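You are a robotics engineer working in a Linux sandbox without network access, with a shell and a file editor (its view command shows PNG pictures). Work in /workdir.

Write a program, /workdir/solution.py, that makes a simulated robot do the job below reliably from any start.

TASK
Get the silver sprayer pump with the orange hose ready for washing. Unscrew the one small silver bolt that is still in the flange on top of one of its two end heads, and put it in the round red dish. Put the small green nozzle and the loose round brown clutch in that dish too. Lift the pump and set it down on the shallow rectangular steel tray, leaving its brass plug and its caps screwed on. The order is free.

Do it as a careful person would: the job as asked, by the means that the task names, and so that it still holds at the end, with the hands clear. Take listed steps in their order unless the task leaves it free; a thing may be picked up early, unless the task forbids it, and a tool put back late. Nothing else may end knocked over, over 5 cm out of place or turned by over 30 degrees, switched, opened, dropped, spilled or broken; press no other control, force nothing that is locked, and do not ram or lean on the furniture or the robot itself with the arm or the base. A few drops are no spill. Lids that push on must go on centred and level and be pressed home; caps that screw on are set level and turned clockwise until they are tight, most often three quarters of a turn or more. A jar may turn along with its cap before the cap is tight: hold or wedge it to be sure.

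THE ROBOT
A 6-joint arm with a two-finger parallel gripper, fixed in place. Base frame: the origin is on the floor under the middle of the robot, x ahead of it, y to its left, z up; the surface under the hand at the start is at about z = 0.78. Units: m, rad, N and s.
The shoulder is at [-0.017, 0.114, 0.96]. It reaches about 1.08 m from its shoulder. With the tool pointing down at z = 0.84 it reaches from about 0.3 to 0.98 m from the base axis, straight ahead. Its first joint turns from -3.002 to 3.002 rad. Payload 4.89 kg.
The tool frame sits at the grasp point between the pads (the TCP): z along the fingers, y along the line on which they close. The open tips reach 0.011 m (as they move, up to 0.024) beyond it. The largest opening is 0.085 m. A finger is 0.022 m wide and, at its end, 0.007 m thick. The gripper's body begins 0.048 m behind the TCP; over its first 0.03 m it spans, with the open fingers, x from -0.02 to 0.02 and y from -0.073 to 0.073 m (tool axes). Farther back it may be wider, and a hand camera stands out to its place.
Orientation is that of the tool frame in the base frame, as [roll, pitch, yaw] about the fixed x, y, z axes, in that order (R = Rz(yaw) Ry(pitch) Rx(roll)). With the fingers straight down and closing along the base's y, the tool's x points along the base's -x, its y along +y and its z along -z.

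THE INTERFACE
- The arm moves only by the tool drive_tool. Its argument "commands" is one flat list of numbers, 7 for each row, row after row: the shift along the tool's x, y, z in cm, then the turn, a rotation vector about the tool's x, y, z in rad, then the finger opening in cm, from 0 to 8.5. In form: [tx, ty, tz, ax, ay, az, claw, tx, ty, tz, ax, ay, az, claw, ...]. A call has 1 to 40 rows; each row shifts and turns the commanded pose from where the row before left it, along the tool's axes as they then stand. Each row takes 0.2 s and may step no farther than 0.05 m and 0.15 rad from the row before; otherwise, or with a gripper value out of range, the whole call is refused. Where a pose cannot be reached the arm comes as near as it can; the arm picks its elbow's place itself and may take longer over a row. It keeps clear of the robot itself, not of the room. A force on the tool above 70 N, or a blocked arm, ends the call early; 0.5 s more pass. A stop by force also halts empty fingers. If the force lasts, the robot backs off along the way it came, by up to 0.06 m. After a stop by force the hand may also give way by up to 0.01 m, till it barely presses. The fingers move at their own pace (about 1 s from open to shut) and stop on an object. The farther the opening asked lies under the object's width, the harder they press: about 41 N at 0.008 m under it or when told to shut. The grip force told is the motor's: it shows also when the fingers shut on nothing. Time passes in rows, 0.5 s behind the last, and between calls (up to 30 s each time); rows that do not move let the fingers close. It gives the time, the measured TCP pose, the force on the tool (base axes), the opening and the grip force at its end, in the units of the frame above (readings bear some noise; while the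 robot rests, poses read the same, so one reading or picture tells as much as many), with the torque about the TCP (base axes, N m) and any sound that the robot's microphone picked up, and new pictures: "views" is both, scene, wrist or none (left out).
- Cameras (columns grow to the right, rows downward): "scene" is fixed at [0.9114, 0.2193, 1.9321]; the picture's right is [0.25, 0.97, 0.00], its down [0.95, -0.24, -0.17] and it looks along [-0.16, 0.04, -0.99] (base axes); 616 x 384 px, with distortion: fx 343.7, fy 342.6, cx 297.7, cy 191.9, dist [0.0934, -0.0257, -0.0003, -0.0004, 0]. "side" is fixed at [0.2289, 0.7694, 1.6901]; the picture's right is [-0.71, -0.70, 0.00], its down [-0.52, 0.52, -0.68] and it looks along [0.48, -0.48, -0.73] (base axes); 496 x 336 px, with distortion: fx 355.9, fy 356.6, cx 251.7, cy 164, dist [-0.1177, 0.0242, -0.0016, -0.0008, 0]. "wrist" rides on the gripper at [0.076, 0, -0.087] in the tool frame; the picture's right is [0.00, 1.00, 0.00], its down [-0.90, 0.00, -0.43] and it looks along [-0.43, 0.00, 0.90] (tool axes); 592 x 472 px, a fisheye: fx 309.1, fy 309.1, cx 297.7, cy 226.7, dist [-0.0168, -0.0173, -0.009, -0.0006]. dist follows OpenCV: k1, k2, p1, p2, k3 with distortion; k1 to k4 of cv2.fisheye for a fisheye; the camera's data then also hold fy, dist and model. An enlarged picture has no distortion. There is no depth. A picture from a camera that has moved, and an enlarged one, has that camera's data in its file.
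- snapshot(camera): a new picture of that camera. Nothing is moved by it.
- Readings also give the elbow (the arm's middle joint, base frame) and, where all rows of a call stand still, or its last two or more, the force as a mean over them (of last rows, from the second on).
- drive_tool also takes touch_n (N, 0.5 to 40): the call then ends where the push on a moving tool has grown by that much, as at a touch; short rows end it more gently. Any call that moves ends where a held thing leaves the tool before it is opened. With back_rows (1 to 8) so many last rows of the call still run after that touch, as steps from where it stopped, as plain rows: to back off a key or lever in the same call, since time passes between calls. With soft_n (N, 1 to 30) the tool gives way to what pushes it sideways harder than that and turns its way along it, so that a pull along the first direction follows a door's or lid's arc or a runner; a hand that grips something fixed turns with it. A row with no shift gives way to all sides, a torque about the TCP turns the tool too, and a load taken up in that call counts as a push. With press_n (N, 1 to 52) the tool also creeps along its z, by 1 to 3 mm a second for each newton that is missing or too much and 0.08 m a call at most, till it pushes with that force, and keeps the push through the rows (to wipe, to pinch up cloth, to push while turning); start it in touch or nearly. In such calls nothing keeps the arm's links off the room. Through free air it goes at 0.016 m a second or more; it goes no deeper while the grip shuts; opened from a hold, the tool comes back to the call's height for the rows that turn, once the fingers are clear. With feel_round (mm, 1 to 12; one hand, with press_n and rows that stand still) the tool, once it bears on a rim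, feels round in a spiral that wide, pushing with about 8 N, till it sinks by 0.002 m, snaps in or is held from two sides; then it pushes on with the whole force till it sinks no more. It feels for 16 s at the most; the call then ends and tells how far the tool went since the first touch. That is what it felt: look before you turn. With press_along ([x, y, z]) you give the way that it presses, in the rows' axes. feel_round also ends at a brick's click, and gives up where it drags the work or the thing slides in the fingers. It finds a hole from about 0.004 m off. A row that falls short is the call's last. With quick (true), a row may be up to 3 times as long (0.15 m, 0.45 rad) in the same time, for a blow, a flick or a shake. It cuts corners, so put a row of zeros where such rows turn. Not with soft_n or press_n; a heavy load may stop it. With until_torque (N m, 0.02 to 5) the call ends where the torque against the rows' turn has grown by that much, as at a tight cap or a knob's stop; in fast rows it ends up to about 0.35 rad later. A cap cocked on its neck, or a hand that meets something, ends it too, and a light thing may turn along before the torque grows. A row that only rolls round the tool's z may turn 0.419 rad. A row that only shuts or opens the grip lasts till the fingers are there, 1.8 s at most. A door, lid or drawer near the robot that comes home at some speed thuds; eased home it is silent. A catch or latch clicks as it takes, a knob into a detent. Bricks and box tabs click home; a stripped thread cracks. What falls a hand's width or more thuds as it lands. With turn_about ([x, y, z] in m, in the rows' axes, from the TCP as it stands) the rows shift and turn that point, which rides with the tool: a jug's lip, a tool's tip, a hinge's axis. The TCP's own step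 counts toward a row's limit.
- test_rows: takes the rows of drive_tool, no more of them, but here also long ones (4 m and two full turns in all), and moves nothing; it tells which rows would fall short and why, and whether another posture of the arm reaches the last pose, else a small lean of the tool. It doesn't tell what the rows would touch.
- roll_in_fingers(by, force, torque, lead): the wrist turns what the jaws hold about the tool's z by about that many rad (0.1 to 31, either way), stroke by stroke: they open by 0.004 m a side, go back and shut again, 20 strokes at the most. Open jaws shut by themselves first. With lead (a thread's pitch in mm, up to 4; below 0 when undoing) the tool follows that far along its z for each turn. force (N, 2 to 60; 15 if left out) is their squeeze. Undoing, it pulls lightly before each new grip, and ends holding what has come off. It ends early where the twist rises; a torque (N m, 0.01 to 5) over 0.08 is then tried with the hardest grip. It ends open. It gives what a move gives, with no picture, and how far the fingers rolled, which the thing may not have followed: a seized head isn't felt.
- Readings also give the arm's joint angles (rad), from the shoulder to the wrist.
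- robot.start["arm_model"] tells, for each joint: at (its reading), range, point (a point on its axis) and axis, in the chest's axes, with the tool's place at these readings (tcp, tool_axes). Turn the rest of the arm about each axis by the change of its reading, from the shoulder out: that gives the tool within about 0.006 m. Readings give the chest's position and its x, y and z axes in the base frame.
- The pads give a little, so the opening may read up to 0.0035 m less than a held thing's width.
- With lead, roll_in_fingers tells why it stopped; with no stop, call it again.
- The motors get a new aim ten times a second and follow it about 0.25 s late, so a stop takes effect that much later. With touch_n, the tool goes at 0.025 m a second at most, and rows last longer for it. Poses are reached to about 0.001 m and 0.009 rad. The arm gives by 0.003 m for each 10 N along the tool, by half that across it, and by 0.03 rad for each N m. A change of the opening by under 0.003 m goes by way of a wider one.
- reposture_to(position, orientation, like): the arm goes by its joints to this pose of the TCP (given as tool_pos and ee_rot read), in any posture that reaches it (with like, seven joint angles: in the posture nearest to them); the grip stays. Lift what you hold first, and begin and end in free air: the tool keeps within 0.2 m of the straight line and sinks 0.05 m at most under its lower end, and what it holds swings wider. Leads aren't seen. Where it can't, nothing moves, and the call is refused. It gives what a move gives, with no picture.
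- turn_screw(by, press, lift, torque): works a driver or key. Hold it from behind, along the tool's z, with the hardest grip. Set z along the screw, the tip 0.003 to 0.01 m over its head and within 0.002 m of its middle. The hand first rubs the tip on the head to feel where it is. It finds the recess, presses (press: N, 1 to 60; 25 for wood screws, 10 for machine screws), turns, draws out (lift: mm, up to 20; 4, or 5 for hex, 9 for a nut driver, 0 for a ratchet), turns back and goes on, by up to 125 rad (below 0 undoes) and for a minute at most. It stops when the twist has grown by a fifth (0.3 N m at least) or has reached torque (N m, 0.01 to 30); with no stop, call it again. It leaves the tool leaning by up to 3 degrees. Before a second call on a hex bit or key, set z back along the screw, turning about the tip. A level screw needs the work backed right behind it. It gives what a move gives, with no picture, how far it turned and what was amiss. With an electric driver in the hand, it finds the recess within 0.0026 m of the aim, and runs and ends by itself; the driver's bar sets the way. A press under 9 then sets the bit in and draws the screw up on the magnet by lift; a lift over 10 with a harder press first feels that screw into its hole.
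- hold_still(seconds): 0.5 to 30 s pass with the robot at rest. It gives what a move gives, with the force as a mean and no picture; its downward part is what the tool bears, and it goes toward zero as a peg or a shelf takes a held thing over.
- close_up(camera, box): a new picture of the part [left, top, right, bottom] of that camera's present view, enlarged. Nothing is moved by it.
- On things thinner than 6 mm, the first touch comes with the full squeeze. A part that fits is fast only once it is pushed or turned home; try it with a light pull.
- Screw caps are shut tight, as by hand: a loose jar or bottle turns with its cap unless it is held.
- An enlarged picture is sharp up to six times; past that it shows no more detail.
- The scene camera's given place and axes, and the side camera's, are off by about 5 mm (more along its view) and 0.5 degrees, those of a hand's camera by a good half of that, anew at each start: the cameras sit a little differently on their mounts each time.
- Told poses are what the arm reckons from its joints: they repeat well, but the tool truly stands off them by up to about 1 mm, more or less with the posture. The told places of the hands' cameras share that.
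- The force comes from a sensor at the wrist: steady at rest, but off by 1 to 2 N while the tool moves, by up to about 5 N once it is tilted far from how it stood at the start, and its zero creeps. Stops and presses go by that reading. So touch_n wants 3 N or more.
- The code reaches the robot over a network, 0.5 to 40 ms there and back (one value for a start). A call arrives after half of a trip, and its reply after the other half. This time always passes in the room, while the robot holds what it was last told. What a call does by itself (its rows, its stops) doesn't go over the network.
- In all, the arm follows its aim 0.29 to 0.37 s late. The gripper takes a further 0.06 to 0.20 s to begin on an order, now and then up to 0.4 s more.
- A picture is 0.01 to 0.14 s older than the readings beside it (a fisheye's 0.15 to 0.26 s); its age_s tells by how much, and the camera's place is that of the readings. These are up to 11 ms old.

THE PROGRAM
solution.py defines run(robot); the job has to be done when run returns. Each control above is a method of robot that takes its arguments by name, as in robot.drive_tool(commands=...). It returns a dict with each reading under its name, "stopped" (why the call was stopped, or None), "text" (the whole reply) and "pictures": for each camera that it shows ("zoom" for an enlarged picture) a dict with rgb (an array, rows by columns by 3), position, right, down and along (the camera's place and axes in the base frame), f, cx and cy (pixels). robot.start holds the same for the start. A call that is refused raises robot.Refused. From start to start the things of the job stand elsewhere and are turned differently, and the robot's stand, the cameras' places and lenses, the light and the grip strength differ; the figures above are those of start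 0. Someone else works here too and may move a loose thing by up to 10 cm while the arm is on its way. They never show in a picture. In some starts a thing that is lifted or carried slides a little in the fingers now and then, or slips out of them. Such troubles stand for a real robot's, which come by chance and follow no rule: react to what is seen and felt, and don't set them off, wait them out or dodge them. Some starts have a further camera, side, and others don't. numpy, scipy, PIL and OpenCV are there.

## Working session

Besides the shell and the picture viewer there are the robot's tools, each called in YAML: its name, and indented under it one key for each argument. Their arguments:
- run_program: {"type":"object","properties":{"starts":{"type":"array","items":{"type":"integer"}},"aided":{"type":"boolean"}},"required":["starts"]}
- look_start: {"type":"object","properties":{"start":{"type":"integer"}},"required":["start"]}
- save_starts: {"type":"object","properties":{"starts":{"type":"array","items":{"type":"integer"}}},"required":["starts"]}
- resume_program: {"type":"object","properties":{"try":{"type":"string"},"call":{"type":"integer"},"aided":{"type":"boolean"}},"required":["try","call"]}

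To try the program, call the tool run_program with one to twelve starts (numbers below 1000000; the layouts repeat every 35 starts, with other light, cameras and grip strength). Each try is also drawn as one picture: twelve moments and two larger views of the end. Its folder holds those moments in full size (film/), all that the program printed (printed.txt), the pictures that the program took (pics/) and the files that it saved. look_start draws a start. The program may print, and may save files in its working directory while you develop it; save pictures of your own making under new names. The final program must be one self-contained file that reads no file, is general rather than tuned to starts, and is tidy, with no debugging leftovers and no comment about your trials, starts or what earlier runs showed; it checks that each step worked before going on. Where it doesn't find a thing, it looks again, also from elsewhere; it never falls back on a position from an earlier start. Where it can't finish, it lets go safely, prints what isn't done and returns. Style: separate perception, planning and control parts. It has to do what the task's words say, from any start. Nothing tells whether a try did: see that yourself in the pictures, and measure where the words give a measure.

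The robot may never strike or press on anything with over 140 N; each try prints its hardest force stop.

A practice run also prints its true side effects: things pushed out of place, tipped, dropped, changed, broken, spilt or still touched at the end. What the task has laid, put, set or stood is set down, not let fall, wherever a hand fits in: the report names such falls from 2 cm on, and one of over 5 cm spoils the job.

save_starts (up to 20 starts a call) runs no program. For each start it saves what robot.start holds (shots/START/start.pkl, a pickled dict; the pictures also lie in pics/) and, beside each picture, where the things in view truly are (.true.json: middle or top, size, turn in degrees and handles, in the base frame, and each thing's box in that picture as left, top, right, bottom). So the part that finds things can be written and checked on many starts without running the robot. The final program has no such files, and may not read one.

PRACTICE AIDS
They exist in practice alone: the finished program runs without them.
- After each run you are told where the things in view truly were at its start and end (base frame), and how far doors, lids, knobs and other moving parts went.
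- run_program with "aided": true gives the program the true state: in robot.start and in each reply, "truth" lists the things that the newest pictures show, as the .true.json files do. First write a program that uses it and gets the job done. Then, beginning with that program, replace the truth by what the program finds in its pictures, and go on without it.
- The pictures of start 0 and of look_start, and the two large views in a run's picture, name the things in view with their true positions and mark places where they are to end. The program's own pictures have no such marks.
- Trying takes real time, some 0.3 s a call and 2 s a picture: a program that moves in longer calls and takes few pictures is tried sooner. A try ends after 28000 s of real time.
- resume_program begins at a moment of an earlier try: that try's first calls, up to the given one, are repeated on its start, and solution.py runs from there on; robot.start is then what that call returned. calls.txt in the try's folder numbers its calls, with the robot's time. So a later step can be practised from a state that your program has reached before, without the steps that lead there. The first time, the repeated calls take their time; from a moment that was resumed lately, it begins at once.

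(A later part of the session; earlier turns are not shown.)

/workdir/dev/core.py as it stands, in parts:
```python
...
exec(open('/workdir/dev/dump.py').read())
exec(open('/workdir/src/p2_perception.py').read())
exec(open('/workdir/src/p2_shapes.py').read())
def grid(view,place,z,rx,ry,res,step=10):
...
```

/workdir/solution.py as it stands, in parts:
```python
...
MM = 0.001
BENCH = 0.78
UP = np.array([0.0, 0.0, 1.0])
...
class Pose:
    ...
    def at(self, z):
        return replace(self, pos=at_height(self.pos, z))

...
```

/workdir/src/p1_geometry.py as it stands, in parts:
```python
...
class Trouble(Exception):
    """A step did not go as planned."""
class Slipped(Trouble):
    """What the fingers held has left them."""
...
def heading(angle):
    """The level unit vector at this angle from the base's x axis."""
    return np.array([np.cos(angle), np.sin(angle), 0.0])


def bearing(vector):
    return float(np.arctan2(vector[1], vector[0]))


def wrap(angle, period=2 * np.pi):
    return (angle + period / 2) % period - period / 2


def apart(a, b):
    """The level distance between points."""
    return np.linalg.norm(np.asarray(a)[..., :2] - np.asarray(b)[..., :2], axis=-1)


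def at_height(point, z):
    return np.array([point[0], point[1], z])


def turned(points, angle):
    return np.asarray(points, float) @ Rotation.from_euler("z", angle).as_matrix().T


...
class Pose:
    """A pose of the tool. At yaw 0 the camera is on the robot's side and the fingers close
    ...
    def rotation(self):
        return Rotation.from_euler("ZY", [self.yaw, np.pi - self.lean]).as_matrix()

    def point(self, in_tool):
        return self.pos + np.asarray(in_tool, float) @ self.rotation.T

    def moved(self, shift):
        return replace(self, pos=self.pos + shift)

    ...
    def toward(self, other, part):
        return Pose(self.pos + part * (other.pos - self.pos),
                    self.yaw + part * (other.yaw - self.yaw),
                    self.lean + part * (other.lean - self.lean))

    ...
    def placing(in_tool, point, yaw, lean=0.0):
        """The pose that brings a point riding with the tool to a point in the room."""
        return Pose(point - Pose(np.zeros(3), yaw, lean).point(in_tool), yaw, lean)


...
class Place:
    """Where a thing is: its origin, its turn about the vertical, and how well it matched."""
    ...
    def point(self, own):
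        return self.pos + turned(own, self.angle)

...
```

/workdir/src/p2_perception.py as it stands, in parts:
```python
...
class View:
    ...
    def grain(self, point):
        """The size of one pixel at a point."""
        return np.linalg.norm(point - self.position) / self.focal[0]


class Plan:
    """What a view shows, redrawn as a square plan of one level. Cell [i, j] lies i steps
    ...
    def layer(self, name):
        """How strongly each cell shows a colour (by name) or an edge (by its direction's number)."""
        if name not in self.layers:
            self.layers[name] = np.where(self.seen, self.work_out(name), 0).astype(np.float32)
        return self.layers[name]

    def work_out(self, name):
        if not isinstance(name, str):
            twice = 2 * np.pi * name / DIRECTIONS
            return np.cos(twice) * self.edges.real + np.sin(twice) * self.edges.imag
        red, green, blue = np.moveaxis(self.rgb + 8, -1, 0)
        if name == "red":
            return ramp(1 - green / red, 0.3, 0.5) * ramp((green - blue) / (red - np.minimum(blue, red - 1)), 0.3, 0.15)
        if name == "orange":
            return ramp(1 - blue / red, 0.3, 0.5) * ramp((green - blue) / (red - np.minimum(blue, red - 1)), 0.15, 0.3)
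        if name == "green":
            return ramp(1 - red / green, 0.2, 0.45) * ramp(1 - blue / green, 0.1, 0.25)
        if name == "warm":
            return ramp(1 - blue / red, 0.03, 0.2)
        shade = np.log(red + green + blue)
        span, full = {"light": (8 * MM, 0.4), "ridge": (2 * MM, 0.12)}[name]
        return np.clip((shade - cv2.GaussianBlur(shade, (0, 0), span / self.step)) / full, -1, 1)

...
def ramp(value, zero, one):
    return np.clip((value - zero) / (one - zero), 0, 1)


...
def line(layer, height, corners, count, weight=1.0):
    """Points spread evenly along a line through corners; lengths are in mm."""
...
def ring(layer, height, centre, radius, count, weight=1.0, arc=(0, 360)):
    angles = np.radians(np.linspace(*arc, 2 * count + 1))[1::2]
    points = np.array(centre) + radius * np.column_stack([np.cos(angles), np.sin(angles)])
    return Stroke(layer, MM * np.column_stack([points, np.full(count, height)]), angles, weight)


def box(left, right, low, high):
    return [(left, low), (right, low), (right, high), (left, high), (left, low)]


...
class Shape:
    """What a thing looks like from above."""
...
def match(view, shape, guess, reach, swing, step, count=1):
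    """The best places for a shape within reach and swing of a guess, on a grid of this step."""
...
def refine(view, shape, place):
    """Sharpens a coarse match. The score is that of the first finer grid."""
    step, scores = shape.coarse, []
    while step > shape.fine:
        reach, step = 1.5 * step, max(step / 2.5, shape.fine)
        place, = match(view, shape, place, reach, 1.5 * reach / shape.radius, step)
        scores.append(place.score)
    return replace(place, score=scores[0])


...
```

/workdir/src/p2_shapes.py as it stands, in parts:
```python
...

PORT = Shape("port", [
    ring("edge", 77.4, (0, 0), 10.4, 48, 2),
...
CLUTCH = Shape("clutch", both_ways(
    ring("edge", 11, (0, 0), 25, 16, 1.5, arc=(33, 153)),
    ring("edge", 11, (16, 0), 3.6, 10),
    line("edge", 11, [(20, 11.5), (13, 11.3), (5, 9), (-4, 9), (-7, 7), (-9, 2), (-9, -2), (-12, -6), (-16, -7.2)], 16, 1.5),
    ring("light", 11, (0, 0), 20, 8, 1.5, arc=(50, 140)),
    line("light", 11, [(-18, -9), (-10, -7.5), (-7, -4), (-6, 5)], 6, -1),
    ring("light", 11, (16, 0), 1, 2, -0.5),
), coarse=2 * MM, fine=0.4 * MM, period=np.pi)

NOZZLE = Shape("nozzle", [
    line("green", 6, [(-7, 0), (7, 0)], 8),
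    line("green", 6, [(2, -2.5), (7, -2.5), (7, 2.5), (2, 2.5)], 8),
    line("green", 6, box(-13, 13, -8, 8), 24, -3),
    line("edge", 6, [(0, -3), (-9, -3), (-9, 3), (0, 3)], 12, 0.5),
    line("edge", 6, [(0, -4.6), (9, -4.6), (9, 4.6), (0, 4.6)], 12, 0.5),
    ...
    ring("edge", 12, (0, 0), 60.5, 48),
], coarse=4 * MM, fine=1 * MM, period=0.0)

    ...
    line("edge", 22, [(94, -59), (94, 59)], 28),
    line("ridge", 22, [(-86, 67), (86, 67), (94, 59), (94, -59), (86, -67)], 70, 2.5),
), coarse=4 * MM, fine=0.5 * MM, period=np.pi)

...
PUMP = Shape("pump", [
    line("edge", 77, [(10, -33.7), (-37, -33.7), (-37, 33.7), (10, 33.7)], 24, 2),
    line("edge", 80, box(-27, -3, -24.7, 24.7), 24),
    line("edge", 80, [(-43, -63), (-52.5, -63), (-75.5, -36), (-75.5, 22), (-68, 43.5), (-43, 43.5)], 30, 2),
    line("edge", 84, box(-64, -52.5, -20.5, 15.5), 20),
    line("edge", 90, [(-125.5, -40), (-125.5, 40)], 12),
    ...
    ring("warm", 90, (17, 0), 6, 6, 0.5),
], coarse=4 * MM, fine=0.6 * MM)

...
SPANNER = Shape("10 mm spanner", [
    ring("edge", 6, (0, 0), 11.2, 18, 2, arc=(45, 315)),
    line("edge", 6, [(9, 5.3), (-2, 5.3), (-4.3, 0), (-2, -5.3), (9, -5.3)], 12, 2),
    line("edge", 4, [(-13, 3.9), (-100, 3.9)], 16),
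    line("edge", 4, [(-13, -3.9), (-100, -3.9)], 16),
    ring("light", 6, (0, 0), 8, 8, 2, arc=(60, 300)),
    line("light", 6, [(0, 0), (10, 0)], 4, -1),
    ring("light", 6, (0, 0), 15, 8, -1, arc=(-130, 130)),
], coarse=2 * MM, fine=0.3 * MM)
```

```bash
cd /workdir && cut -c1-200 runs/010_start0/printed.txt | tail -14;  cut -c1-220 runs/011_start0/printed.txt | grep -v STOP | head -20; cat dev/e10.py | head -30; cat dev/e5.py; cat dev/e12.py | tail -25
```

```text
hold p [0.4666, 0.2795, 0.8993] yaw -3.135 F [-0.1, 0.1, -22.1] M [0.05, -0.06, 0.0] w 0.0788 g 39.9 t 40.2 pump [0.454, 0.28, 0.864] -90.0 0 [0.818, 0.91] tray [0.45, 0.28, 0.791] -90.0 0
hold p [0.4668, 0.2795, 0.8961] yaw -3.135 F [-0.1, 0.2, -23.0] M [0.03, -0.05, 0.02] w 0.0788 g 40.2 t 43.1 pump [0.454, 0.28, 0.861] -90.0 1 [0.814, 0.907] tray [0.45, 0.28, 0.791] -90.0 0
hold p [0.4662, 0.2793, 0.8922] yaw -3.135 F [0.2, 0.0, -22.5] M [0.08, -0.03, 0.03] w 0.0788 g 39.7 t 45.9 pump [0.453, 0.28, 0.857] -90.0 1 [0.81, 0.903] tray [0.45, 0.28, 0.791] -90.0 0
hold p [0.4666, 0.2797, 0.8882] yaw -3.135 F [0.1, -0.4, -21.9] M [0.12, -0.05, 0.02] w 0.0788 g 40.0 t 48.8 pump [0.454, 0.28, 0.853] -90.0 1 [0.806, 0.899] tray [0.45, 0.28, 0.791] -90.0 0
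hold p [0.4665, 0.2789, 0.8844] yaw -3.135 F [-0.4, 0.2, -22.2] M [0.04, -0.1, 0.01] w 0.0788 g 39.6 t 51.6 pump [0.454, 0.279, 0.849] -90.0 1 [0.803, 0.895] tray [0.45, 0.28, 0.791] -90.0 0
hold p [0.4668, 0.2792, 0.8801] yaw -3.135 F [0.8, 0.3, -22.7] M [0.02, 0.04, 0.01] w 0.0788 g 40.3 t 54.5 pump [0.454, 0.28, 0.845] -90.0 1 [0.798, 0.891] tray [0.45, 0.28, 0.791] -90.0 0
hold p [0.467, 0.2794, 0.8767] yaw -3.133 F [-0.9, -0.5, -21.2] M [0.12, -0.13, 0.02] w 0.0788 g 40.4 t 57.4 pump [0.454, 0.28, 0.841] -90.0 0 [0.795, 0.888] tray [0.45, 0.28, 0.791] -90.0 0
hold p [0.4669, 0.2792, 0.8763] yaw -3.135 F [-1.8, -0.4, -10.8] M [0.32, -0.4, 0.0] w 0.0788 g 40.2 t 60.2 pump [0.455, 0.28, 0.841] -90.0 1 [0.795, 0.887] tray [0.45, 0.28, 0.791] -90.0 0
hold p [0.467, 0.2792, 0.8762] yaw -3.135 F [-1.5, -0.7, 1.8] M [0.43, -0.27, 0.03] w 0.0788 g 40.0 t 63.1 pump [0.455, 0.28, 0.841] -90.0 1 [0.795, 0.886] tray [0.45, 0.28, 0.791] -90.0 0
hold p [0.4672, 0.2792, 0.876] yaw -3.135 F [-1.9, 0.4, 10.7] M [0.17, 0.23, -0.14] w 0.0788 g 40.6 t 65.9 pump [0.455, 0.28, 0.841] -90.0 0 [0.795, 0.886] tray [0.45, 0.28, 0.791] -90.0 0
grip 8.5 p [0.4665, 0.2791, 0.8762] yaw -3.135 F [-0.2, 0.7, -0.4] M [-0.09, -0.03, 0.0] w 0.0853 g 0.0 t 68.0
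hold p [0.4665, 0.2791, 0.8763] yaw -3.135 F [-0.4, 0.2, -0.7] M [-0.03, -0.05, 0.0] w 0.0853 g 0.1 t 69.5 pump [0.454, 0.279, 0.84] -90.0 0 [0.795, 0.886] tray [0.45, 0.28, 0.791] -90.0 0
go err [ 0.4 -0.6  1.4] 0.0074 p [0.4654, 0.2794, 1.0147] yaw -3.135 F [-0.6, 0.0, 0.4] M [0.01, -0.07, -0.01] w 0.0853 g 0.0 t 71.0
hold p [0.4654, 0.2795, 1.0145] yaw -3.135 F [-0.3, -0.1, -0.3] M [0.01, -0.05, -0.01] w 0.0853 g 0.1 t 72.6 pump [0.454, 0.279, 0.84] -90.0 0 [0.795, 0.886] tray [0.45, 0.28, 0.791] -90.0 0
0 0 0 p [0.451, 0.2804, 0.8729] yaw 3.140 F [-0.4, 0.1, -21.6] M [0.03, -0.09, 0.0] w 0.0788 g 39.7 t 39.0 pump [0.439, 0.281, 0.838] -90.0 0 [0.792, 0.883] tray [0.45, 0.28, 0.791] -90.0 0
0 0.005 0 p [0.4545, 0.2801, 0.8737] yaw 3.140 F [-0.3, -0.6, -22.2] M [0.12, -0.11, 0.01] w 0.0788 g 40.5 t 4 pump [0.442, 0.281, 0.838] -90.0 0 [0.793, 0.883] tray [0.45, 0.28, 0.791] -90.0 0
0 0.025 0 p [0.4751, 0.2802, 0.8781] yaw 3.140 F [0.0, -0.2, -21.8] M [0.02, -0.1, -0.01] w 0.0788 g 40.5 t 49 pump [0.462, 0.281, 0.843] -91.0 1 [0.796, 0.889] tray [0.45, 0.28, 0.791] -90.0 0
0 0.035 0 p [0.4852, 0.2795, 0.8791] yaw -3.136 F [0.2, -0.1, -21.2] M [0.02, -0.09, 0.0] w 0.0788 g 39.9 t 54 pump [0.472, 0.28, 0.844] -90.0 2 [0.795, 0.892] tray [0.45, 0.28, 0.791] -90.0 0
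0 -0.015 0 p [0.4342, 0.28, 0.8714] yaw 3.138 F [0.2, -0.4, -21.9] M [0.12, -0.04, -0.01] w 0.0788 g 40.2 t 59. pump [0.421, 0.281, 0.836] -91.0 3 [0.787, 0.886] tray [0.45, 0.28, 0.791] -90.0 0
1.57 0 0 p [0.4506, 0.2801, 0.8676] yaw -1.567 F [0.4, 0.1, -22.2] M [0.06, 0.08, 0.0] w 0.0788 g 39.9 t 68.3 pump [0.45, 0.265, 0.832] 0.0 6 [0.779, 0.886] tray [0.45, 0.28, 0.791] -90.0 0
1.57 0.006 0 p [0.4502, 0.286, 0.8745] yaw -1.567 F [-0.4, 0.0, -22.3] M [0.14, 0.01, -0.01] w 0.0788 g 39.9 t 73 pump [0.449, 0.27, 0.837] 0.0 9 [0.778, 0.896] tray [0.45, 0.28, 0.791] -90.0 0
1.57 0.012 0 p [0.4499, 0.2926, 0.8742] yaw -1.576 F [-0.8, -0.2, -21.8] M [0.17, -0.06, 0.0] w 0.0788 g 39.7 t 7 pump [0.449, 0.276, 0.836] -1.0 9 [0.778, 0.895] tray [0.45, 0.28, 0.791] -90.0 0
1.57 0.018 0 p [0.4503, 0.2977, 0.8733] yaw -1.567 F [-0.2, -0.1, -21.7] M [0.14, 0.01, 0.0] w 0.0788 g 39.3 t 84 pump [0.449, 0.282, 0.836] 0.0 8 [0.777, 0.894] tray [0.45, 0.28, 0.791] -90.0 0
1.57 0.024 0 p [0.45, 0.3039, 0.8728] yaw -1.576 F [0.3, -0.4, -21.8] M [0.05, 0.05, 0.01] w 0.0788 g 39.5 t 89.5 pump [0.449, 0.288, 0.835] -1.0 8 [0.778, 0.892] tray [0.45, 0.281, 0.791] -90.0 0
1.57 0.012 0.008 p [0.442, 0.2919, 0.8737] yaw -1.567 F [-0.3, 0.0, -21.3] M [0.07, -0.01, 0.02] w 0.0788 g 39.2 t 94 pump [0.441, 0.276, 0.836] 0.0 8 [0.778, 0.894] tray [0.45, 0.281, 0.791] -90.0 0
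1.57 0.012 -0.008 p [0.4579, 0.292, 0.8744] yaw -1.576 F [-1.2, 0.2, -22.6] M [0.1, -0.09, 0.0] w 0.0788 g 39.4 t 99.9 pump [0.457, 0.276, 0.837] -1.0 8 [0.779, 0.894] tray [0.45, 0.281, 0.791] -90.0 0
stopped in row 14: the held thing left the tool; the commanded pose is now the measured one
go err [ 1.4 -0.1 10.4] 0.0035 p [0.5014, 0.1999, 1.1604] yaw -1.569 F [-0.4, 1.0, -0.8] M [-0.13, -0.06, -0.01] w 0.0397 g 1.2 t 105.0 heard: thud, thud, thud | stopped in row 14: the held thing left the tool; the comma
def run(robot):
    a=A(robot)
    a.grip(0); a.last=robot.hold_still(seconds=1); print('GRIP',a.last['finger_force'])
Z=np.array([0,0,1.])
def run(robot):
    a=A(robot)
    O=np.array([0.805,0.5305,0]);u=np.array([0.990,0.139,0]);v=np.array([-0.139,0.990,0])
    B=O+u*0.0215-v*0.1216
    def tr():
        b=a.truth('head bolt',B+Z*0.85);p=a.truth('sprayer pump')
        return 'bolt %s %s %s %s pump %s %s %s'%(b['centre'],b['yaw'],b['tilt'],b['foot_top_z'],p['centre'],p['yaw'],p['tilt'])
    def look(n):
        r=a.snap('wrist','s'); a.last=dict(a.last,truth=r['truth'])
        zz(a,'wrist',r['pictures']['wrist'],B+Z*0.858,55,'z')
        print('  ',tr())
    off=0.004
    def pose(th,z):
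        R=down(0.14+th); return B+Z*z-R[:,0]*off,R
    def arc(t0,t1,z0,z1,claw):
        rows=[];p,R=pose(t0,z0); p=a.cp;R=a.cR
        for f in np.linspace(0,1,9)[1:]:
            q,S=pose(t0+(t1-t0)*f,z0+(z1-z0)*f); rows+=a.rows(q,S,turn=0.15,claw=claw,p0=p,R0=R); p,R=q,S
        return rows
    h=np.pi/6
    a.go(*pose(-h,0.95),claw=1.7)
    a.go(*pose(-h,0.90)); look(0)
    z=0.8812
    a.go(*pose(-h,z),step=0.003); look(1)
    still=lambda n:[[0,0,0,0,0,0,a.claw]]*n
    for i in range(75):
        a.claw=0.5; a.drive(still(1)); s1='w %.4f g %.1f F %s'%(a.last['grip_width'],a.last['finger_force'],a.last['wrist_force'])
        a.drive(arc(-h,h,z,z+0.001/6,0.5)+still(3)); z+=0.001/6; s2='w %.4f F %s M %s'%(a.last['grip_width'],a.last['wrist_force'],a.last['moment'][2])
        z0=a.p[2]
        a.drive([[0,0,-0.12,0,0,0,0.5]]+still(4)); s3='F %s dz %.1f'%(a.last['wrist_force'],(a.p[2]-z0)*1000)
        print(i,s1,'|',s2,'|',s3,'|',tr(),a.last['t'],a.extra()[:80] if 'allow' not in a.extra() else '')
        if i%12==11: look(i)
        a.drive([[0,0,0.12,0,0,0,0.5],[0,0,0,0,0,0,1.7]])
        a.drive(arc(h,-h,z,z,1.7))
        b=a.truth('head bolt',B+Z*0.85)
        if b['tilt']>10 or np.linalg.norm(np.array(b['centre'][:2])-B[:2])>0.005: break
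    look(9)
    def tr():
        b=a.truth('head bolt',B+Z*0.85);p=a.truth('sprayer pump')
        return 'bolt %s %s %s pump %s %s'%(b['centre'],b['yaw'],b['tilt'],p['centre'][:2],p['yaw'])
    def look(n):
        r=a.snap('wrist','s'); a.last=dict(a.last,truth=r['truth'])
        print('  ',tr())
    off=0.003
    def pose(th,z):
        R=down(0.14+th); return B+Z*z-R[:,0]*off,R
    h=np.pi/6
    a.go(*pose(-h,0.95),claw=1.7,quiet=True)
    a.go(*pose(-h,0.90),quiet=True); look(0)
    z=0.8808
    a.go(*pose(-h,z),step=0.003,quiet=True)
    def call(rows,**k):
        a.last=robot.drive_tool(commands=[float(x) for r in rows for x in r],turn_about=[off,0,0],**k)
        if a.last['stopped']: print(a.last['stopped'])
    S=lambda c,n=1:[[0,0,0,0,0,0,c]]*n
    call(S(0)+S(0,3)); print(a.st()[:125],tr())
    for i in range(12):
        call([[0,0,0,0,0,-np.pi/36,0]]+S(0,3)); l=a.last
        print(i,l['ee_rot'][2],l['wrist_force'],l['moment'][2],l['grip_width'],l['finger_force'],tr())
    call(S(1.6)+[[0,0,0,0,0,np.pi/9,1.6]]*3)
    a.last=robot.roll_in_fingers(by=-0.5,force=60,torque=1.0); print(a.st(),tr())
    a.last=robot.roll_in_fingers(by=-0.5,force=60,torque=1.0,lead=-1); print(a.st(),tr())
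```

```bash
cd /workdir && python - <<'E'
import pickle,numpy as np
for s in (0,1,5,17,33):
    m=pickle.load(open(f'shots/{s}/start.pkl','rb'))
    print(s,m['arm_model']['joints'][0] if 'joints' in m['arm_model'] else list(m['arm_model']), [v for k,v in m.items() if 'chest' in k][:1])
E
cat > src/p3_planning.py <<'E'


# ======================================================================================
# Planning
# ======================================================================================

SHOULDER = np.array([0.06, 0.0, 0.96])
CAMERA = np.array([0.076, 0.0, -0.087])
WIDEST = 0.085
FINGER_HALF_WIDTH = 11 * MM
TRAVEL = BENCH + 0.22       # the empty hand passes over everything on the bench at this height
OVER_PUMP = BENCH + 0.105   # the same for the underside of what it holds, and the pump
OVER_RIMS = BENCH + 0.043   # ... and the dish, the tray and loose tools
OVER_SCREWS = BENCH + 0.0175

SURVEY = [Pose(np.array([x, y, BENCH + 0.34]), yaw, lean) for x, y, yaw, lean in (
    (0.6, 0.3, 0.0, 0.1), (0.85, 0.1, 0.0, 0.25), (0.55, -0.1, -0.3, 0.1),
    (0.72, 0.5, 0.6, 0.25), (0.42, 0.5, 0.9, 0.0), (0.42, 0.15, 0.0, 0.0))]


@dataclass(frozen=True)
class Part:
    """How a thing is taken. A grip is a point on its x axis, the hand's yaw to it and a cost."""
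    shape: Shape
    grips: list
    opening: float
    width: float
    held: tuple
    radius: float
    tips: float = 1.3 * MM


def across(spread):
    return [(0.0, half + turn, abs(turn)) for half in (0, np.pi) for turn in (0, -spread, spread)]


LOOSE_CLUTCH = Part(CLUTCH, [(0.0, turn, 0.3 * abs(wrap(turn, np.pi))) for turn in np.radians(range(0, 360, 10))],
                    opening=0.066, width=0.05, held=(0.04, 0.056), radius=26 * MM)
LOOSE_NOZZLE = Part(NOZZLE, across(0.3), opening=0.024, width=0.009, held=(0.004, 0.02), radius=9 * MM)
LOOSE_BOLT = Part(LYING_BOLT, across(0.3), opening=0.026, width=0.01, held=(0.003, 0.019), radius=9 * MM)
LOOSE_SPANNER = Part(SPANNER, [(-0.058, np.pi, 0.0), (-0.048, np.pi, 0.3), (-0.038, np.pi, 0.6)],
                     opening=0.024, width=0.008, held=(0.005, 0.011), radius=11 * MM)
WHOLE_PUMP = Part(PUMP, [(-0.023, 0.0, 0.0), (-0.023, np.pi, 3.0)],
                  opening=WIDEST, width=0.079, held=(0.074, 0.082), radius=0.15, tips=67 * MM)

# Upright columns that enclose the pump: x, y, radius, height.
PUMP_COLUMNS = MM * np.array([
    (0, 0, 55, 91), (-57, 20, 28, 85), (-57, -38, 28, 85), (-105, 25, 26, 90), (-105, -25, 26, 90),
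    (0, 70, 30, 80), (0, -70, 30, 80), (0, 122, 32, 85), (0, -122, 32, 85), (-40, 88, 18, 65),
    (-40, -88, 18, 65), (-45, -114, 12, 48), (-70, -100, 12, 48), (-97, -82, 15, 52)])


def pump_columns(pump):
    columns = PUMP_COLUMNS.copy()
    columns[:, :2] = pump.point(columns[:, :3] * (1, 1, 0))[:, :2]
    columns[:, 3] += pump.pos[2]
    return columns


def clearance(points, columns):
    """The smallest gap between points and columns, sideways or above."""
    sideways = apart(points[:, None], columns) - columns[:, 2]
    return np.maximum(sideways, points[:, None, 2] - columns[:, 3]).min(initial=1.0)


def fingertip(opening):
    """How far the fingertips reach beyond the grasp point."""
    return np.interp(opening, MM * np.array([15, 30, 40, 50, 60, 70, 85]),
                     MM * np.array([24.4, 23.5, 22.5, 20.9, 18.7, 16.1, 10.8]))


def hand_points(pose, opening):
    """Points on the underside of the fingers, their links, the gripper's body and the camera."""
    half, tip = opening / 2, fingertip(opening)
    corners = [(11 * MM, half, tip), (11 * MM, half + 8 * MM, tip), (14 * MM, half + 16 * MM, tip - 0.035),
               (20 * MM, max(half + 0.031, 0.05), -0.045), (38 * MM, 0.045, -0.078), (38 * MM, 0.0, -0.078)]
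    points = [(x * sx, y * sy, z) for x, y, z in corners for sx in (-1, 0, 1) for sy in (-1, 1)]
    points += [CAMERA + (x, y, 0.015) for x in (-0.02, 0.02) for y in (-0.025, 0, 0.025)]
    return pose.point(points)


def natural(yaw, point):
    """The same yaw, counted so that the last joint stays within its range at this point."""
    middle = bearing(point - SHOULDER) - 0.2
    return middle + wrap(yaw - middle)


def stretch(pose):
    """How far the upper arm and forearm must span together, as a share of what they safely can."""
    along = pose.rotation[:, 2]
    wrist = pose.pos - 0.242 * along - SHOULDER
    left = heading(bearing(wrist) + np.arccos(0.134 / max(apart(wrist, (0, 0)), 0.134)))
    inward = np.cross(left, along)
    return np.linalg.norm(wrist + 0.1 * inward / np.linalg.norm(inward) - 0.134 * left) / 0.81


def reachable(pose):
    return (stretch(pose) <= 1 and apart(pose.pos, SHOULDER) > 0.27
            and abs(pose.yaw - bearing(pose.pos - SHOULDER) + 0.2) < 2.9)


def pulled_in(pose):
    """The pose, brought toward the robot as far as the arm's length demands."""
    while stretch(pose) > 1.003:
        pose = pose.moved(-2 * MM * heading(bearing(pose.pos - SHOULDER)))
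    return pose


def viewpoint(point, yaw=None):
    """A pose from which the hand's camera sees a point from above, clear of the fingers."""
    yaw = bearing(point - SHOULDER) if yaw is None else natural(yaw, point)
    for lean in np.arange(0, 0.6, 0.05):
        eye = Pose(np.zeros(3), yaw, lean).point(CAMERA)
        ahead = np.tan(lean + 0.2) * (TRAVEL + eye[2] - point[2])
        pose = Pose(at_height(point - eye - ahead * heading(yaw), TRAVEL), yaw, lean)
        if stretch(pose) <= 1:
            break
    return pose


def reach_for(spot, yaw, width, tips, most=0.7):
    """The most upright pose with the fingertips round a spot and their lowest corner at a height."""
    depth, yaw = fingertip(width), natural(yaw, spot)
    for lean in sorted(np.arange(-most, most + 0.01, 0.025).round(3), key=abs):
        pose = Pose.placing((0, 0, depth - 3 * MM), spot, yaw, lean)
        pose = pose.at(tips + depth * np.cos(lean) + FINGER_HALF_WIDTH * abs(np.sin(lean)))
        if reachable(pose) and reachable(pose.moved(0.04 * UP)):
            return pose
    return None


def plan_grasp(part, place, view, columns):
    """The grip whose fingers land on the plainest ground, with the hand clear of tall things."""
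    ground = Plan(view, place.pos, 130, 1 * MM)
    landing = [(x, side * y, 0) for x in np.linspace(-0.013, 0.013, 9) for side in (-1, 1)
               for y in np.linspace(part.width / 2 + 5 * MM, part.opening / 2 + 10 * MM, 6)]
    choices = []
    for along, turn, cost in part.grips:
        spot = place.point((along, 0, 0))
        pose = reach_for(spot, place.angle + turn, part.width, place.pos[2] + part.tips)
        gap = clearance(hand_points(pose, part.opening), columns) if pose else -1
        if gap > 0:
            cost += 6 * ground.share("busy", spot + turned(landing, pose.yaw)) + 3 * ramp(gap, 15 * MM, 0)
            choices.append((cost + 2 * abs(pose.lean) + 0.1 * abs(pose.yaw - bearing(spot)), pose))
    if not choices:
        raise Trouble(f"the hand cannot get at the {part.shape.name}")
    return min(choices, key=lambda choice: choice[0])[1]


def plan_release(part, dish, floor, columns):
    """Where to let a part go in the dish: on bare floor if there is any, with the fingertips
    just above the screws that lie there. The forearm runs to the right of the hand, so a hand
    that has to lean does so toward the right, which keeps the forearm in line with the dish."""
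    radial, room = bearing(dish.pos - SHOULDER), 50 * MM - part.radius
    grid = np.array([(x, y, 0) for x in np.linspace(-1, 1, 15) for y in np.linspace(-1, 1, 15) if x * x + y * y <= 1])
    choices = []
    for spot in dish.pos + room * grid:
        pose = (reach_for(spot, radial - 0.7, part.width, OVER_SCREWS, most=0.55)
                or reach_for(spot, radial, part.width, OVER_SCREWS))
        if pose:
            gap = clearance(hand_points(pose, part.width + 0.01), columns)
            cover = 1 - floor.share("red", spot + (part.radius + 3 * MM) * grid)
            crowding = ramp(clearance(at_height(spot, BENCH)[None], columns) - part.radius, 8 * MM, -part.radius)
            choices.append((cover + 2 * crowding + 2 * ramp(gap, 4 * MM, -4 * MM) + abs(pose.lean), pose))
    if not choices:
        raise Trouble("the dish is out of reach")
    return min(choices, key=lambda choice: choice[0])[1]


def plan_route(start, end, opening, hang, radius, columns):
    """Poses that carry a part from start to end as low as the known things in the way allow."""
    load = [(radius * x, radius * y, hang) for x, y in ((1, 0), (-1, 0), (0, 1), (0, -1))]
    poses = [start.toward(end, part) for part in np.linspace(0, 1, int(apart(start.pos, end.pos) / 0.03) + 2)]
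    blocked = [clearance(np.vstack([hand_points(pose.at(end.pos[2]), opening), pose.at(end.pos[2]).point(load)]),
                         columns) < 15 * MM for pose in poses]
    return [pose.at(OVER_PUMP + hang if any(blocked[max(0, index - 1):index + 2]) else end.pos[2])
            for index, pose in enumerate(poses)]


def drawing_out(spanner, columns):
    """The shift that gets the spanner out from under anything that overhangs it."""
    body = spanner.point([(x, 0, 0) for x in np.linspace(-0.14, 0, 15)])
    for distance in np.arange(0, 0.12, 0.01):
        if clearance(body + distance * heading(spanner.angle), columns) > 18 * MM:
            break
    return distance * heading(spanner.angle)
E
cat > src/p4_control.py <<'E'


# ======================================================================================
# Control
# ======================================================================================

ROW_TIME = 0.2
FAST, STEADY, SLOW, GENTLE, CREEP = 0.18, 0.07, 0.025, 0.01, 0.004


class Arm:
    """Drives the tool along straight lines and keeps track of the commanded pose."""

    def __init__(self, robot):
        self.robot = robot
        self.reading = robot.start
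        self.opening = min(self.width, WIDEST)
        self.take_stock()

    def take_stock(self):
        self.aim, self.aim_axes = self.pose, self.axes

    @property
    def axes(self):
        return Rotation.from_euler("xyz", self.reading["ee_rot"]).as_matrix()

    @property
    def pose(self):
        """The measured pose. The last joint tells which way round the yaw has been reached."""
        axes, joints = self.axes, self.reading["joint angles"]
        rough = joints[0] - joints[-1]
        return Pose(np.array(self.reading["tool_pos"]), rough + wrap(bearing(axes[:, 1]) - np.pi / 2 - rough),
                    wrap(np.arctan2(axes[2, 0], axes[2, 2]) - np.pi))

    @property
    def width(self):
        return self.reading["grip_width"]

    @property
    def load(self):
        """The downward force on the tool."""
        return -self.reading["wrist_force"][2]

    def drive(self, path, **options):
        """Runs through (pose, opening) pairs, one a row. Returns whether a touch ended it."""
        pivot = options.get("turn_about", (0, 0, 0))
        for first in range(0, len(path), 40):
            commands = []
            for pose, self.opening in path[first:first + 40]:
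                back = self.aim_axes.T
                commands += [*(100 * back @ (pose.point(pivot) - self.aim.point(pivot))),
                             *Rotation.from_matrix(back @ pose.rotation).as_rotvec(), 100 * self.opening]
                self.aim, self.aim_axes = pose, pose.rotation
            try:
                self.reading = self.robot.drive_tool(commands=[round(float(c), 7) for c in commands], **options)
            except self.robot.Refused as refusal:
                self.take_stock()
                raise Trouble(f"a move was refused ({refusal})")
            stopped = self.reading["stopped"]
            if not stopped and "press_n" not in options and np.linalg.norm(self.pose.pos - self.aim.pos) > 0.02:
                stopped = "it fell short"
            if stopped or "press_n" in options:
                self.take_stock()
            if stopped and "left the tool" in stopped:
                raise Slipped("what the fingers held has slipped out")
            if stopped and "touch_n" in options:
                return True
            if stopped:
                raise Trouble(f"the arm was held up ({stopped})")
        return False

    def move(self, *poses, speed=FAST, spin=0.55, opening=None, settle=0, **options):
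        opening = self.opening if opening is None else opening
        path, start = [], self.aim
        for end in map(pulled_in, poses):
            time = max(np.linalg.norm(end.pos - start.pos) / speed,
                       np.hypot(end.yaw - start.yaw, end.lean - start.lean) / spin)
            rows = int(np.ceil(time / ROW_TIME - 1e-6))
            path += [(pulled_in(start.toward(end, (row + 1) / rows)), opening) for row in range(rows)]
            start = end
        return self.drive(path + [(start, opening)] * (settle or not path), **options)

    def settle_on(self, pose, within=0.4 * MM):
        """Takes out what is left between the measured pose and this one."""
        pose = pulled_in(pose)
        for _ in range(2):
            twist = Rotation.from_matrix(self.axes.T @ pose.rotation).magnitude()
            if np.linalg.norm(self.pose.pos - pose.pos) > within or twist > 0.012:
                self.take_stock()
                self.move(pose, speed=SLOW, settle=1)

    def travel(self, pose, opening=None):
        """Goes up, across above everything, and down to a pose."""
        height = max(TRAVEL, min(self.aim.pos[2], pose.pos[2]))
        over = [self.aim.at(max(height, self.aim.pos[2])), pose.at(max(height, pose.pos[2]))]
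        near = apart(self.aim.pos, pose.pos) < 0.015 and abs(self.aim.yaw - pose.yaw) < 0.2
        self.move(*([] if near else over), pose, opening=opening, settle=1)
        self.settle_on(pose, within=1.5 * MM)

    def feel(self, pose, force=3.5, speed=GENTLE):
        """Moves toward a pose and stops at a touch. Returns whether there was one."""
        return self.move(pose, speed=speed, touch_n=force)

    def grip(self, opening):
        self.drive([(self.aim, opening)] * 3)
E
python - <<'E'
s=open('/workdir/src/p2_perception.py').read()
s=s.replace('''    def work_out(self, name):
''','''    def share(self, name, points):
        """The mean of a layer at these points."""
        cells = np.rint((np.asarray(points) - self.points[0, 0])[:, :2] / self.step).astype(int)
        return float(self.layer(name)[tuple(np.clip(cells, 0, len(self.points) - 1).T)].mean())

    def work_out(self, name):
        if name == "busy":
            return ramp(np.abs(self.edges), 0.3, 0.7)
''')
s=s.replace("reach, step = 1.5 * step, max(step / 2.5, shape.fine)","reach, step = (1.5 if scores else 2.5) * step, max(step / 2.5, shape.fine)")
s=s.replace("1.5 * reach / shape.radius, step)","reach / shape.radius, step)")
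s+='''

def candidates(view, shape):
    """Likely places of a thing anywhere in an overview, best first."""
    middle = view.position + view.axes[2] * (BENCH - view.position[2]) / view.axes[2, 2]
    middle = at_height((middle + view.position) / 2, BENCH)
    if view.grain(middle) > shape.coarse:
        return []
    places = match(view, shape, Place(middle), min(0.65, 0.8 * (view.position[2] - BENCH)), np.pi, shape.coarse, 3)
    places = sorted((refine(view, shape, place) for place in places), key=lambda place: -place.score)
    return [place for place in places if place.score > 0.7 * shape.sure]


def fit_mount(sightings, pump, mount):
    """The hand camera's shift and twist on its mount, and the pump's place, that best explain
    where the pump's ports were seen. A sighting is (tool axes, view, place seen, port)."""
    def misses(values):
        place = Place(pump.pos + (*values[:2], 0), pump.angle + values[2])
        errors = [(mount + values[3:]) / np.repeat([2.5 * MM, 0.005], 3)]
        for axes, view, seen, port in sightings:
            ray = Rotation.from_rotvec(axes @ values[6:]).apply(seen.pos + PORT_HEIGHT * UP - view.position)
            eye, target = view.position + axes @ values[3:6], place.point(port) + PORT_HEIGHT * UP
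            errors.append((eye + ray * (target[2] - eye[2]) / ray[2] - target)[:2] / (0.2 * MM))
        return np.concatenate(errors)

    values = least_squares(misses, np.zeros(9), x_scale=1 * MM).x
    return mount + values[3:], Place(pump.pos + (*values[:2], 0), pump.angle + values[2], pump.score)


def area_changed(before, after):
    """The area of the patches in which two plans of the dish's floor differ."""
    change = np.abs(np.log(before.rgb + 20) - np.log(after.rgb + 20)).max(axis=-1) > 0.35
    change &= apart(after.points, after.points.mean(axis=(0, 1))) < 68 * MM
    size = int(round(3 * MM / after.step))
    return cv2.morphologyEx(change.astype(np.uint8), cv2.MORPH_OPEN, np.ones((size, size))).sum() * after.step ** 2
'''
open('/workdir/src/p2_perception.py','w').write(s)
s=open('/workdir/src/p2_shapes.py').read()
s=s.replace('PORT = Shape("port"','PORT_HEIGHT, BOLT_TOP, HOLE_SPACING = 80 * MM, 81.7 * MM, 20.7 * MM\n\nPORT = Shape("port"')
s=s.replace('''    line("ridge", 22''','''    line("edge", 2, [(-80, 61), (80, 61), (88, 53), (88, -53)], 40, 0.8),
    line("ridge", 22''')
s=s.replace('''    ring("light", 11, (16, 0), 1, 2, -0.5),
), coarse=2 * MM, fine=0.4 * MM, period=np.pi)''','''    ring("light", 11, (16, 0), 1, 2, -0.5),
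    ring("busy", 11, (0, 0), 19, 8, -1.5, arc=(45, 150)),
), coarse=2 * MM, fine=0.4 * MM, period=np.pi, sure=0.55)''')
s=s.replace("coarse=4 * MM, fine=0.6 * MM)","coarse=4 * MM, fine=0.6 * MM, sure=0.33)").replace("coarse=4 * MM, fine=0.5 * MM, period=np.pi)","coarse=4 * MM, fine=0.5 * MM, period=np.pi, sure=0.33)")
s=s.replace("coarse=4 * MM, fine=1 * MM, period=0.0)","coarse=4 * MM, fine=1 * MM, period=0.0, sure=0.45)")
s=s.replace("arc=(-130, 130)),\n], coarse=2 * MM, fine=0.3 * MM)","arc=(-130, 130)),\n], coarse=2 * MM, fine=0.3 * MM, sure=0.62)")
s+='''
LYING_BOLT = Shape("bolt", [
    line("edge", 4, [(-4, -3), (8, -3), (8, 3), (-4, 3)], 18, 2),
    line("edge", 5, [(-4, -5.5), (-8.5, -5.5), (-8.5, 5.5), (-4, 5.5)], 14, 2),
    line("busy", 4, box(-14, 14, -10, 10), 24, -3),
], coarse=1.5 * MM, fine=0.3 * MM)
'''
open('/workdir/src/p2_shapes.py','w').write(s)
E
python dev/t1.py | grep -E "tray|clutch "
```

```text
0 ['at', 'range', 'point', 'axis', 'slides', 'tcp', 'tool_axes'] [[-0.0, 0.0002, 0.9601]]
1 ['at', 'range', 'point', 'axis', 'slides', 'tcp', 'tool_axes'] [[-0.0001, -0.0, 0.96]]
5 ['at', 'range', 'point', 'axis', 'slides', 'tcp', 'tool_axes'] [[0.0, 0.0, 0.9602]]
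17 ['at', 'range', 'point', 'axis', 'slides', 'tcp', 'tool_axes'] [[0.0, -0.0001, 0.9601]]
33 ['at', 'range', 'point', 'axis', 'slides', 'tcp', 'tool_axes'] [[0.0, 0.0001, 0.9602]]
clutch clutch_z0 t 0.1 mean [-0.2   0.75  1.73  0.76] sd [0.49 0.89 0.51 0.01] min score 0.75
clutch clutch t 0.1 mean [-0.3   0.1   1.1   0.68] sd [0.48 0.77 0.65 0.02] min score 0.64
clutch survey0 t 0.1 mean [-0.35  0.15  0.64  0.6 ] sd [0.4  0.84 0.45 0.03] min score 0.55
nozzle clutch t 0.1 mean [  0.01  -1.37 -21.84   0.84] sd [ 0.51  0.8  58.35  0.02] min score 0.78
tray tray t 0.4 mean [-0.8  -0.31 -0.02  0.49] sd [0.53 0.64 0.1  0.03] min score 0.45
```

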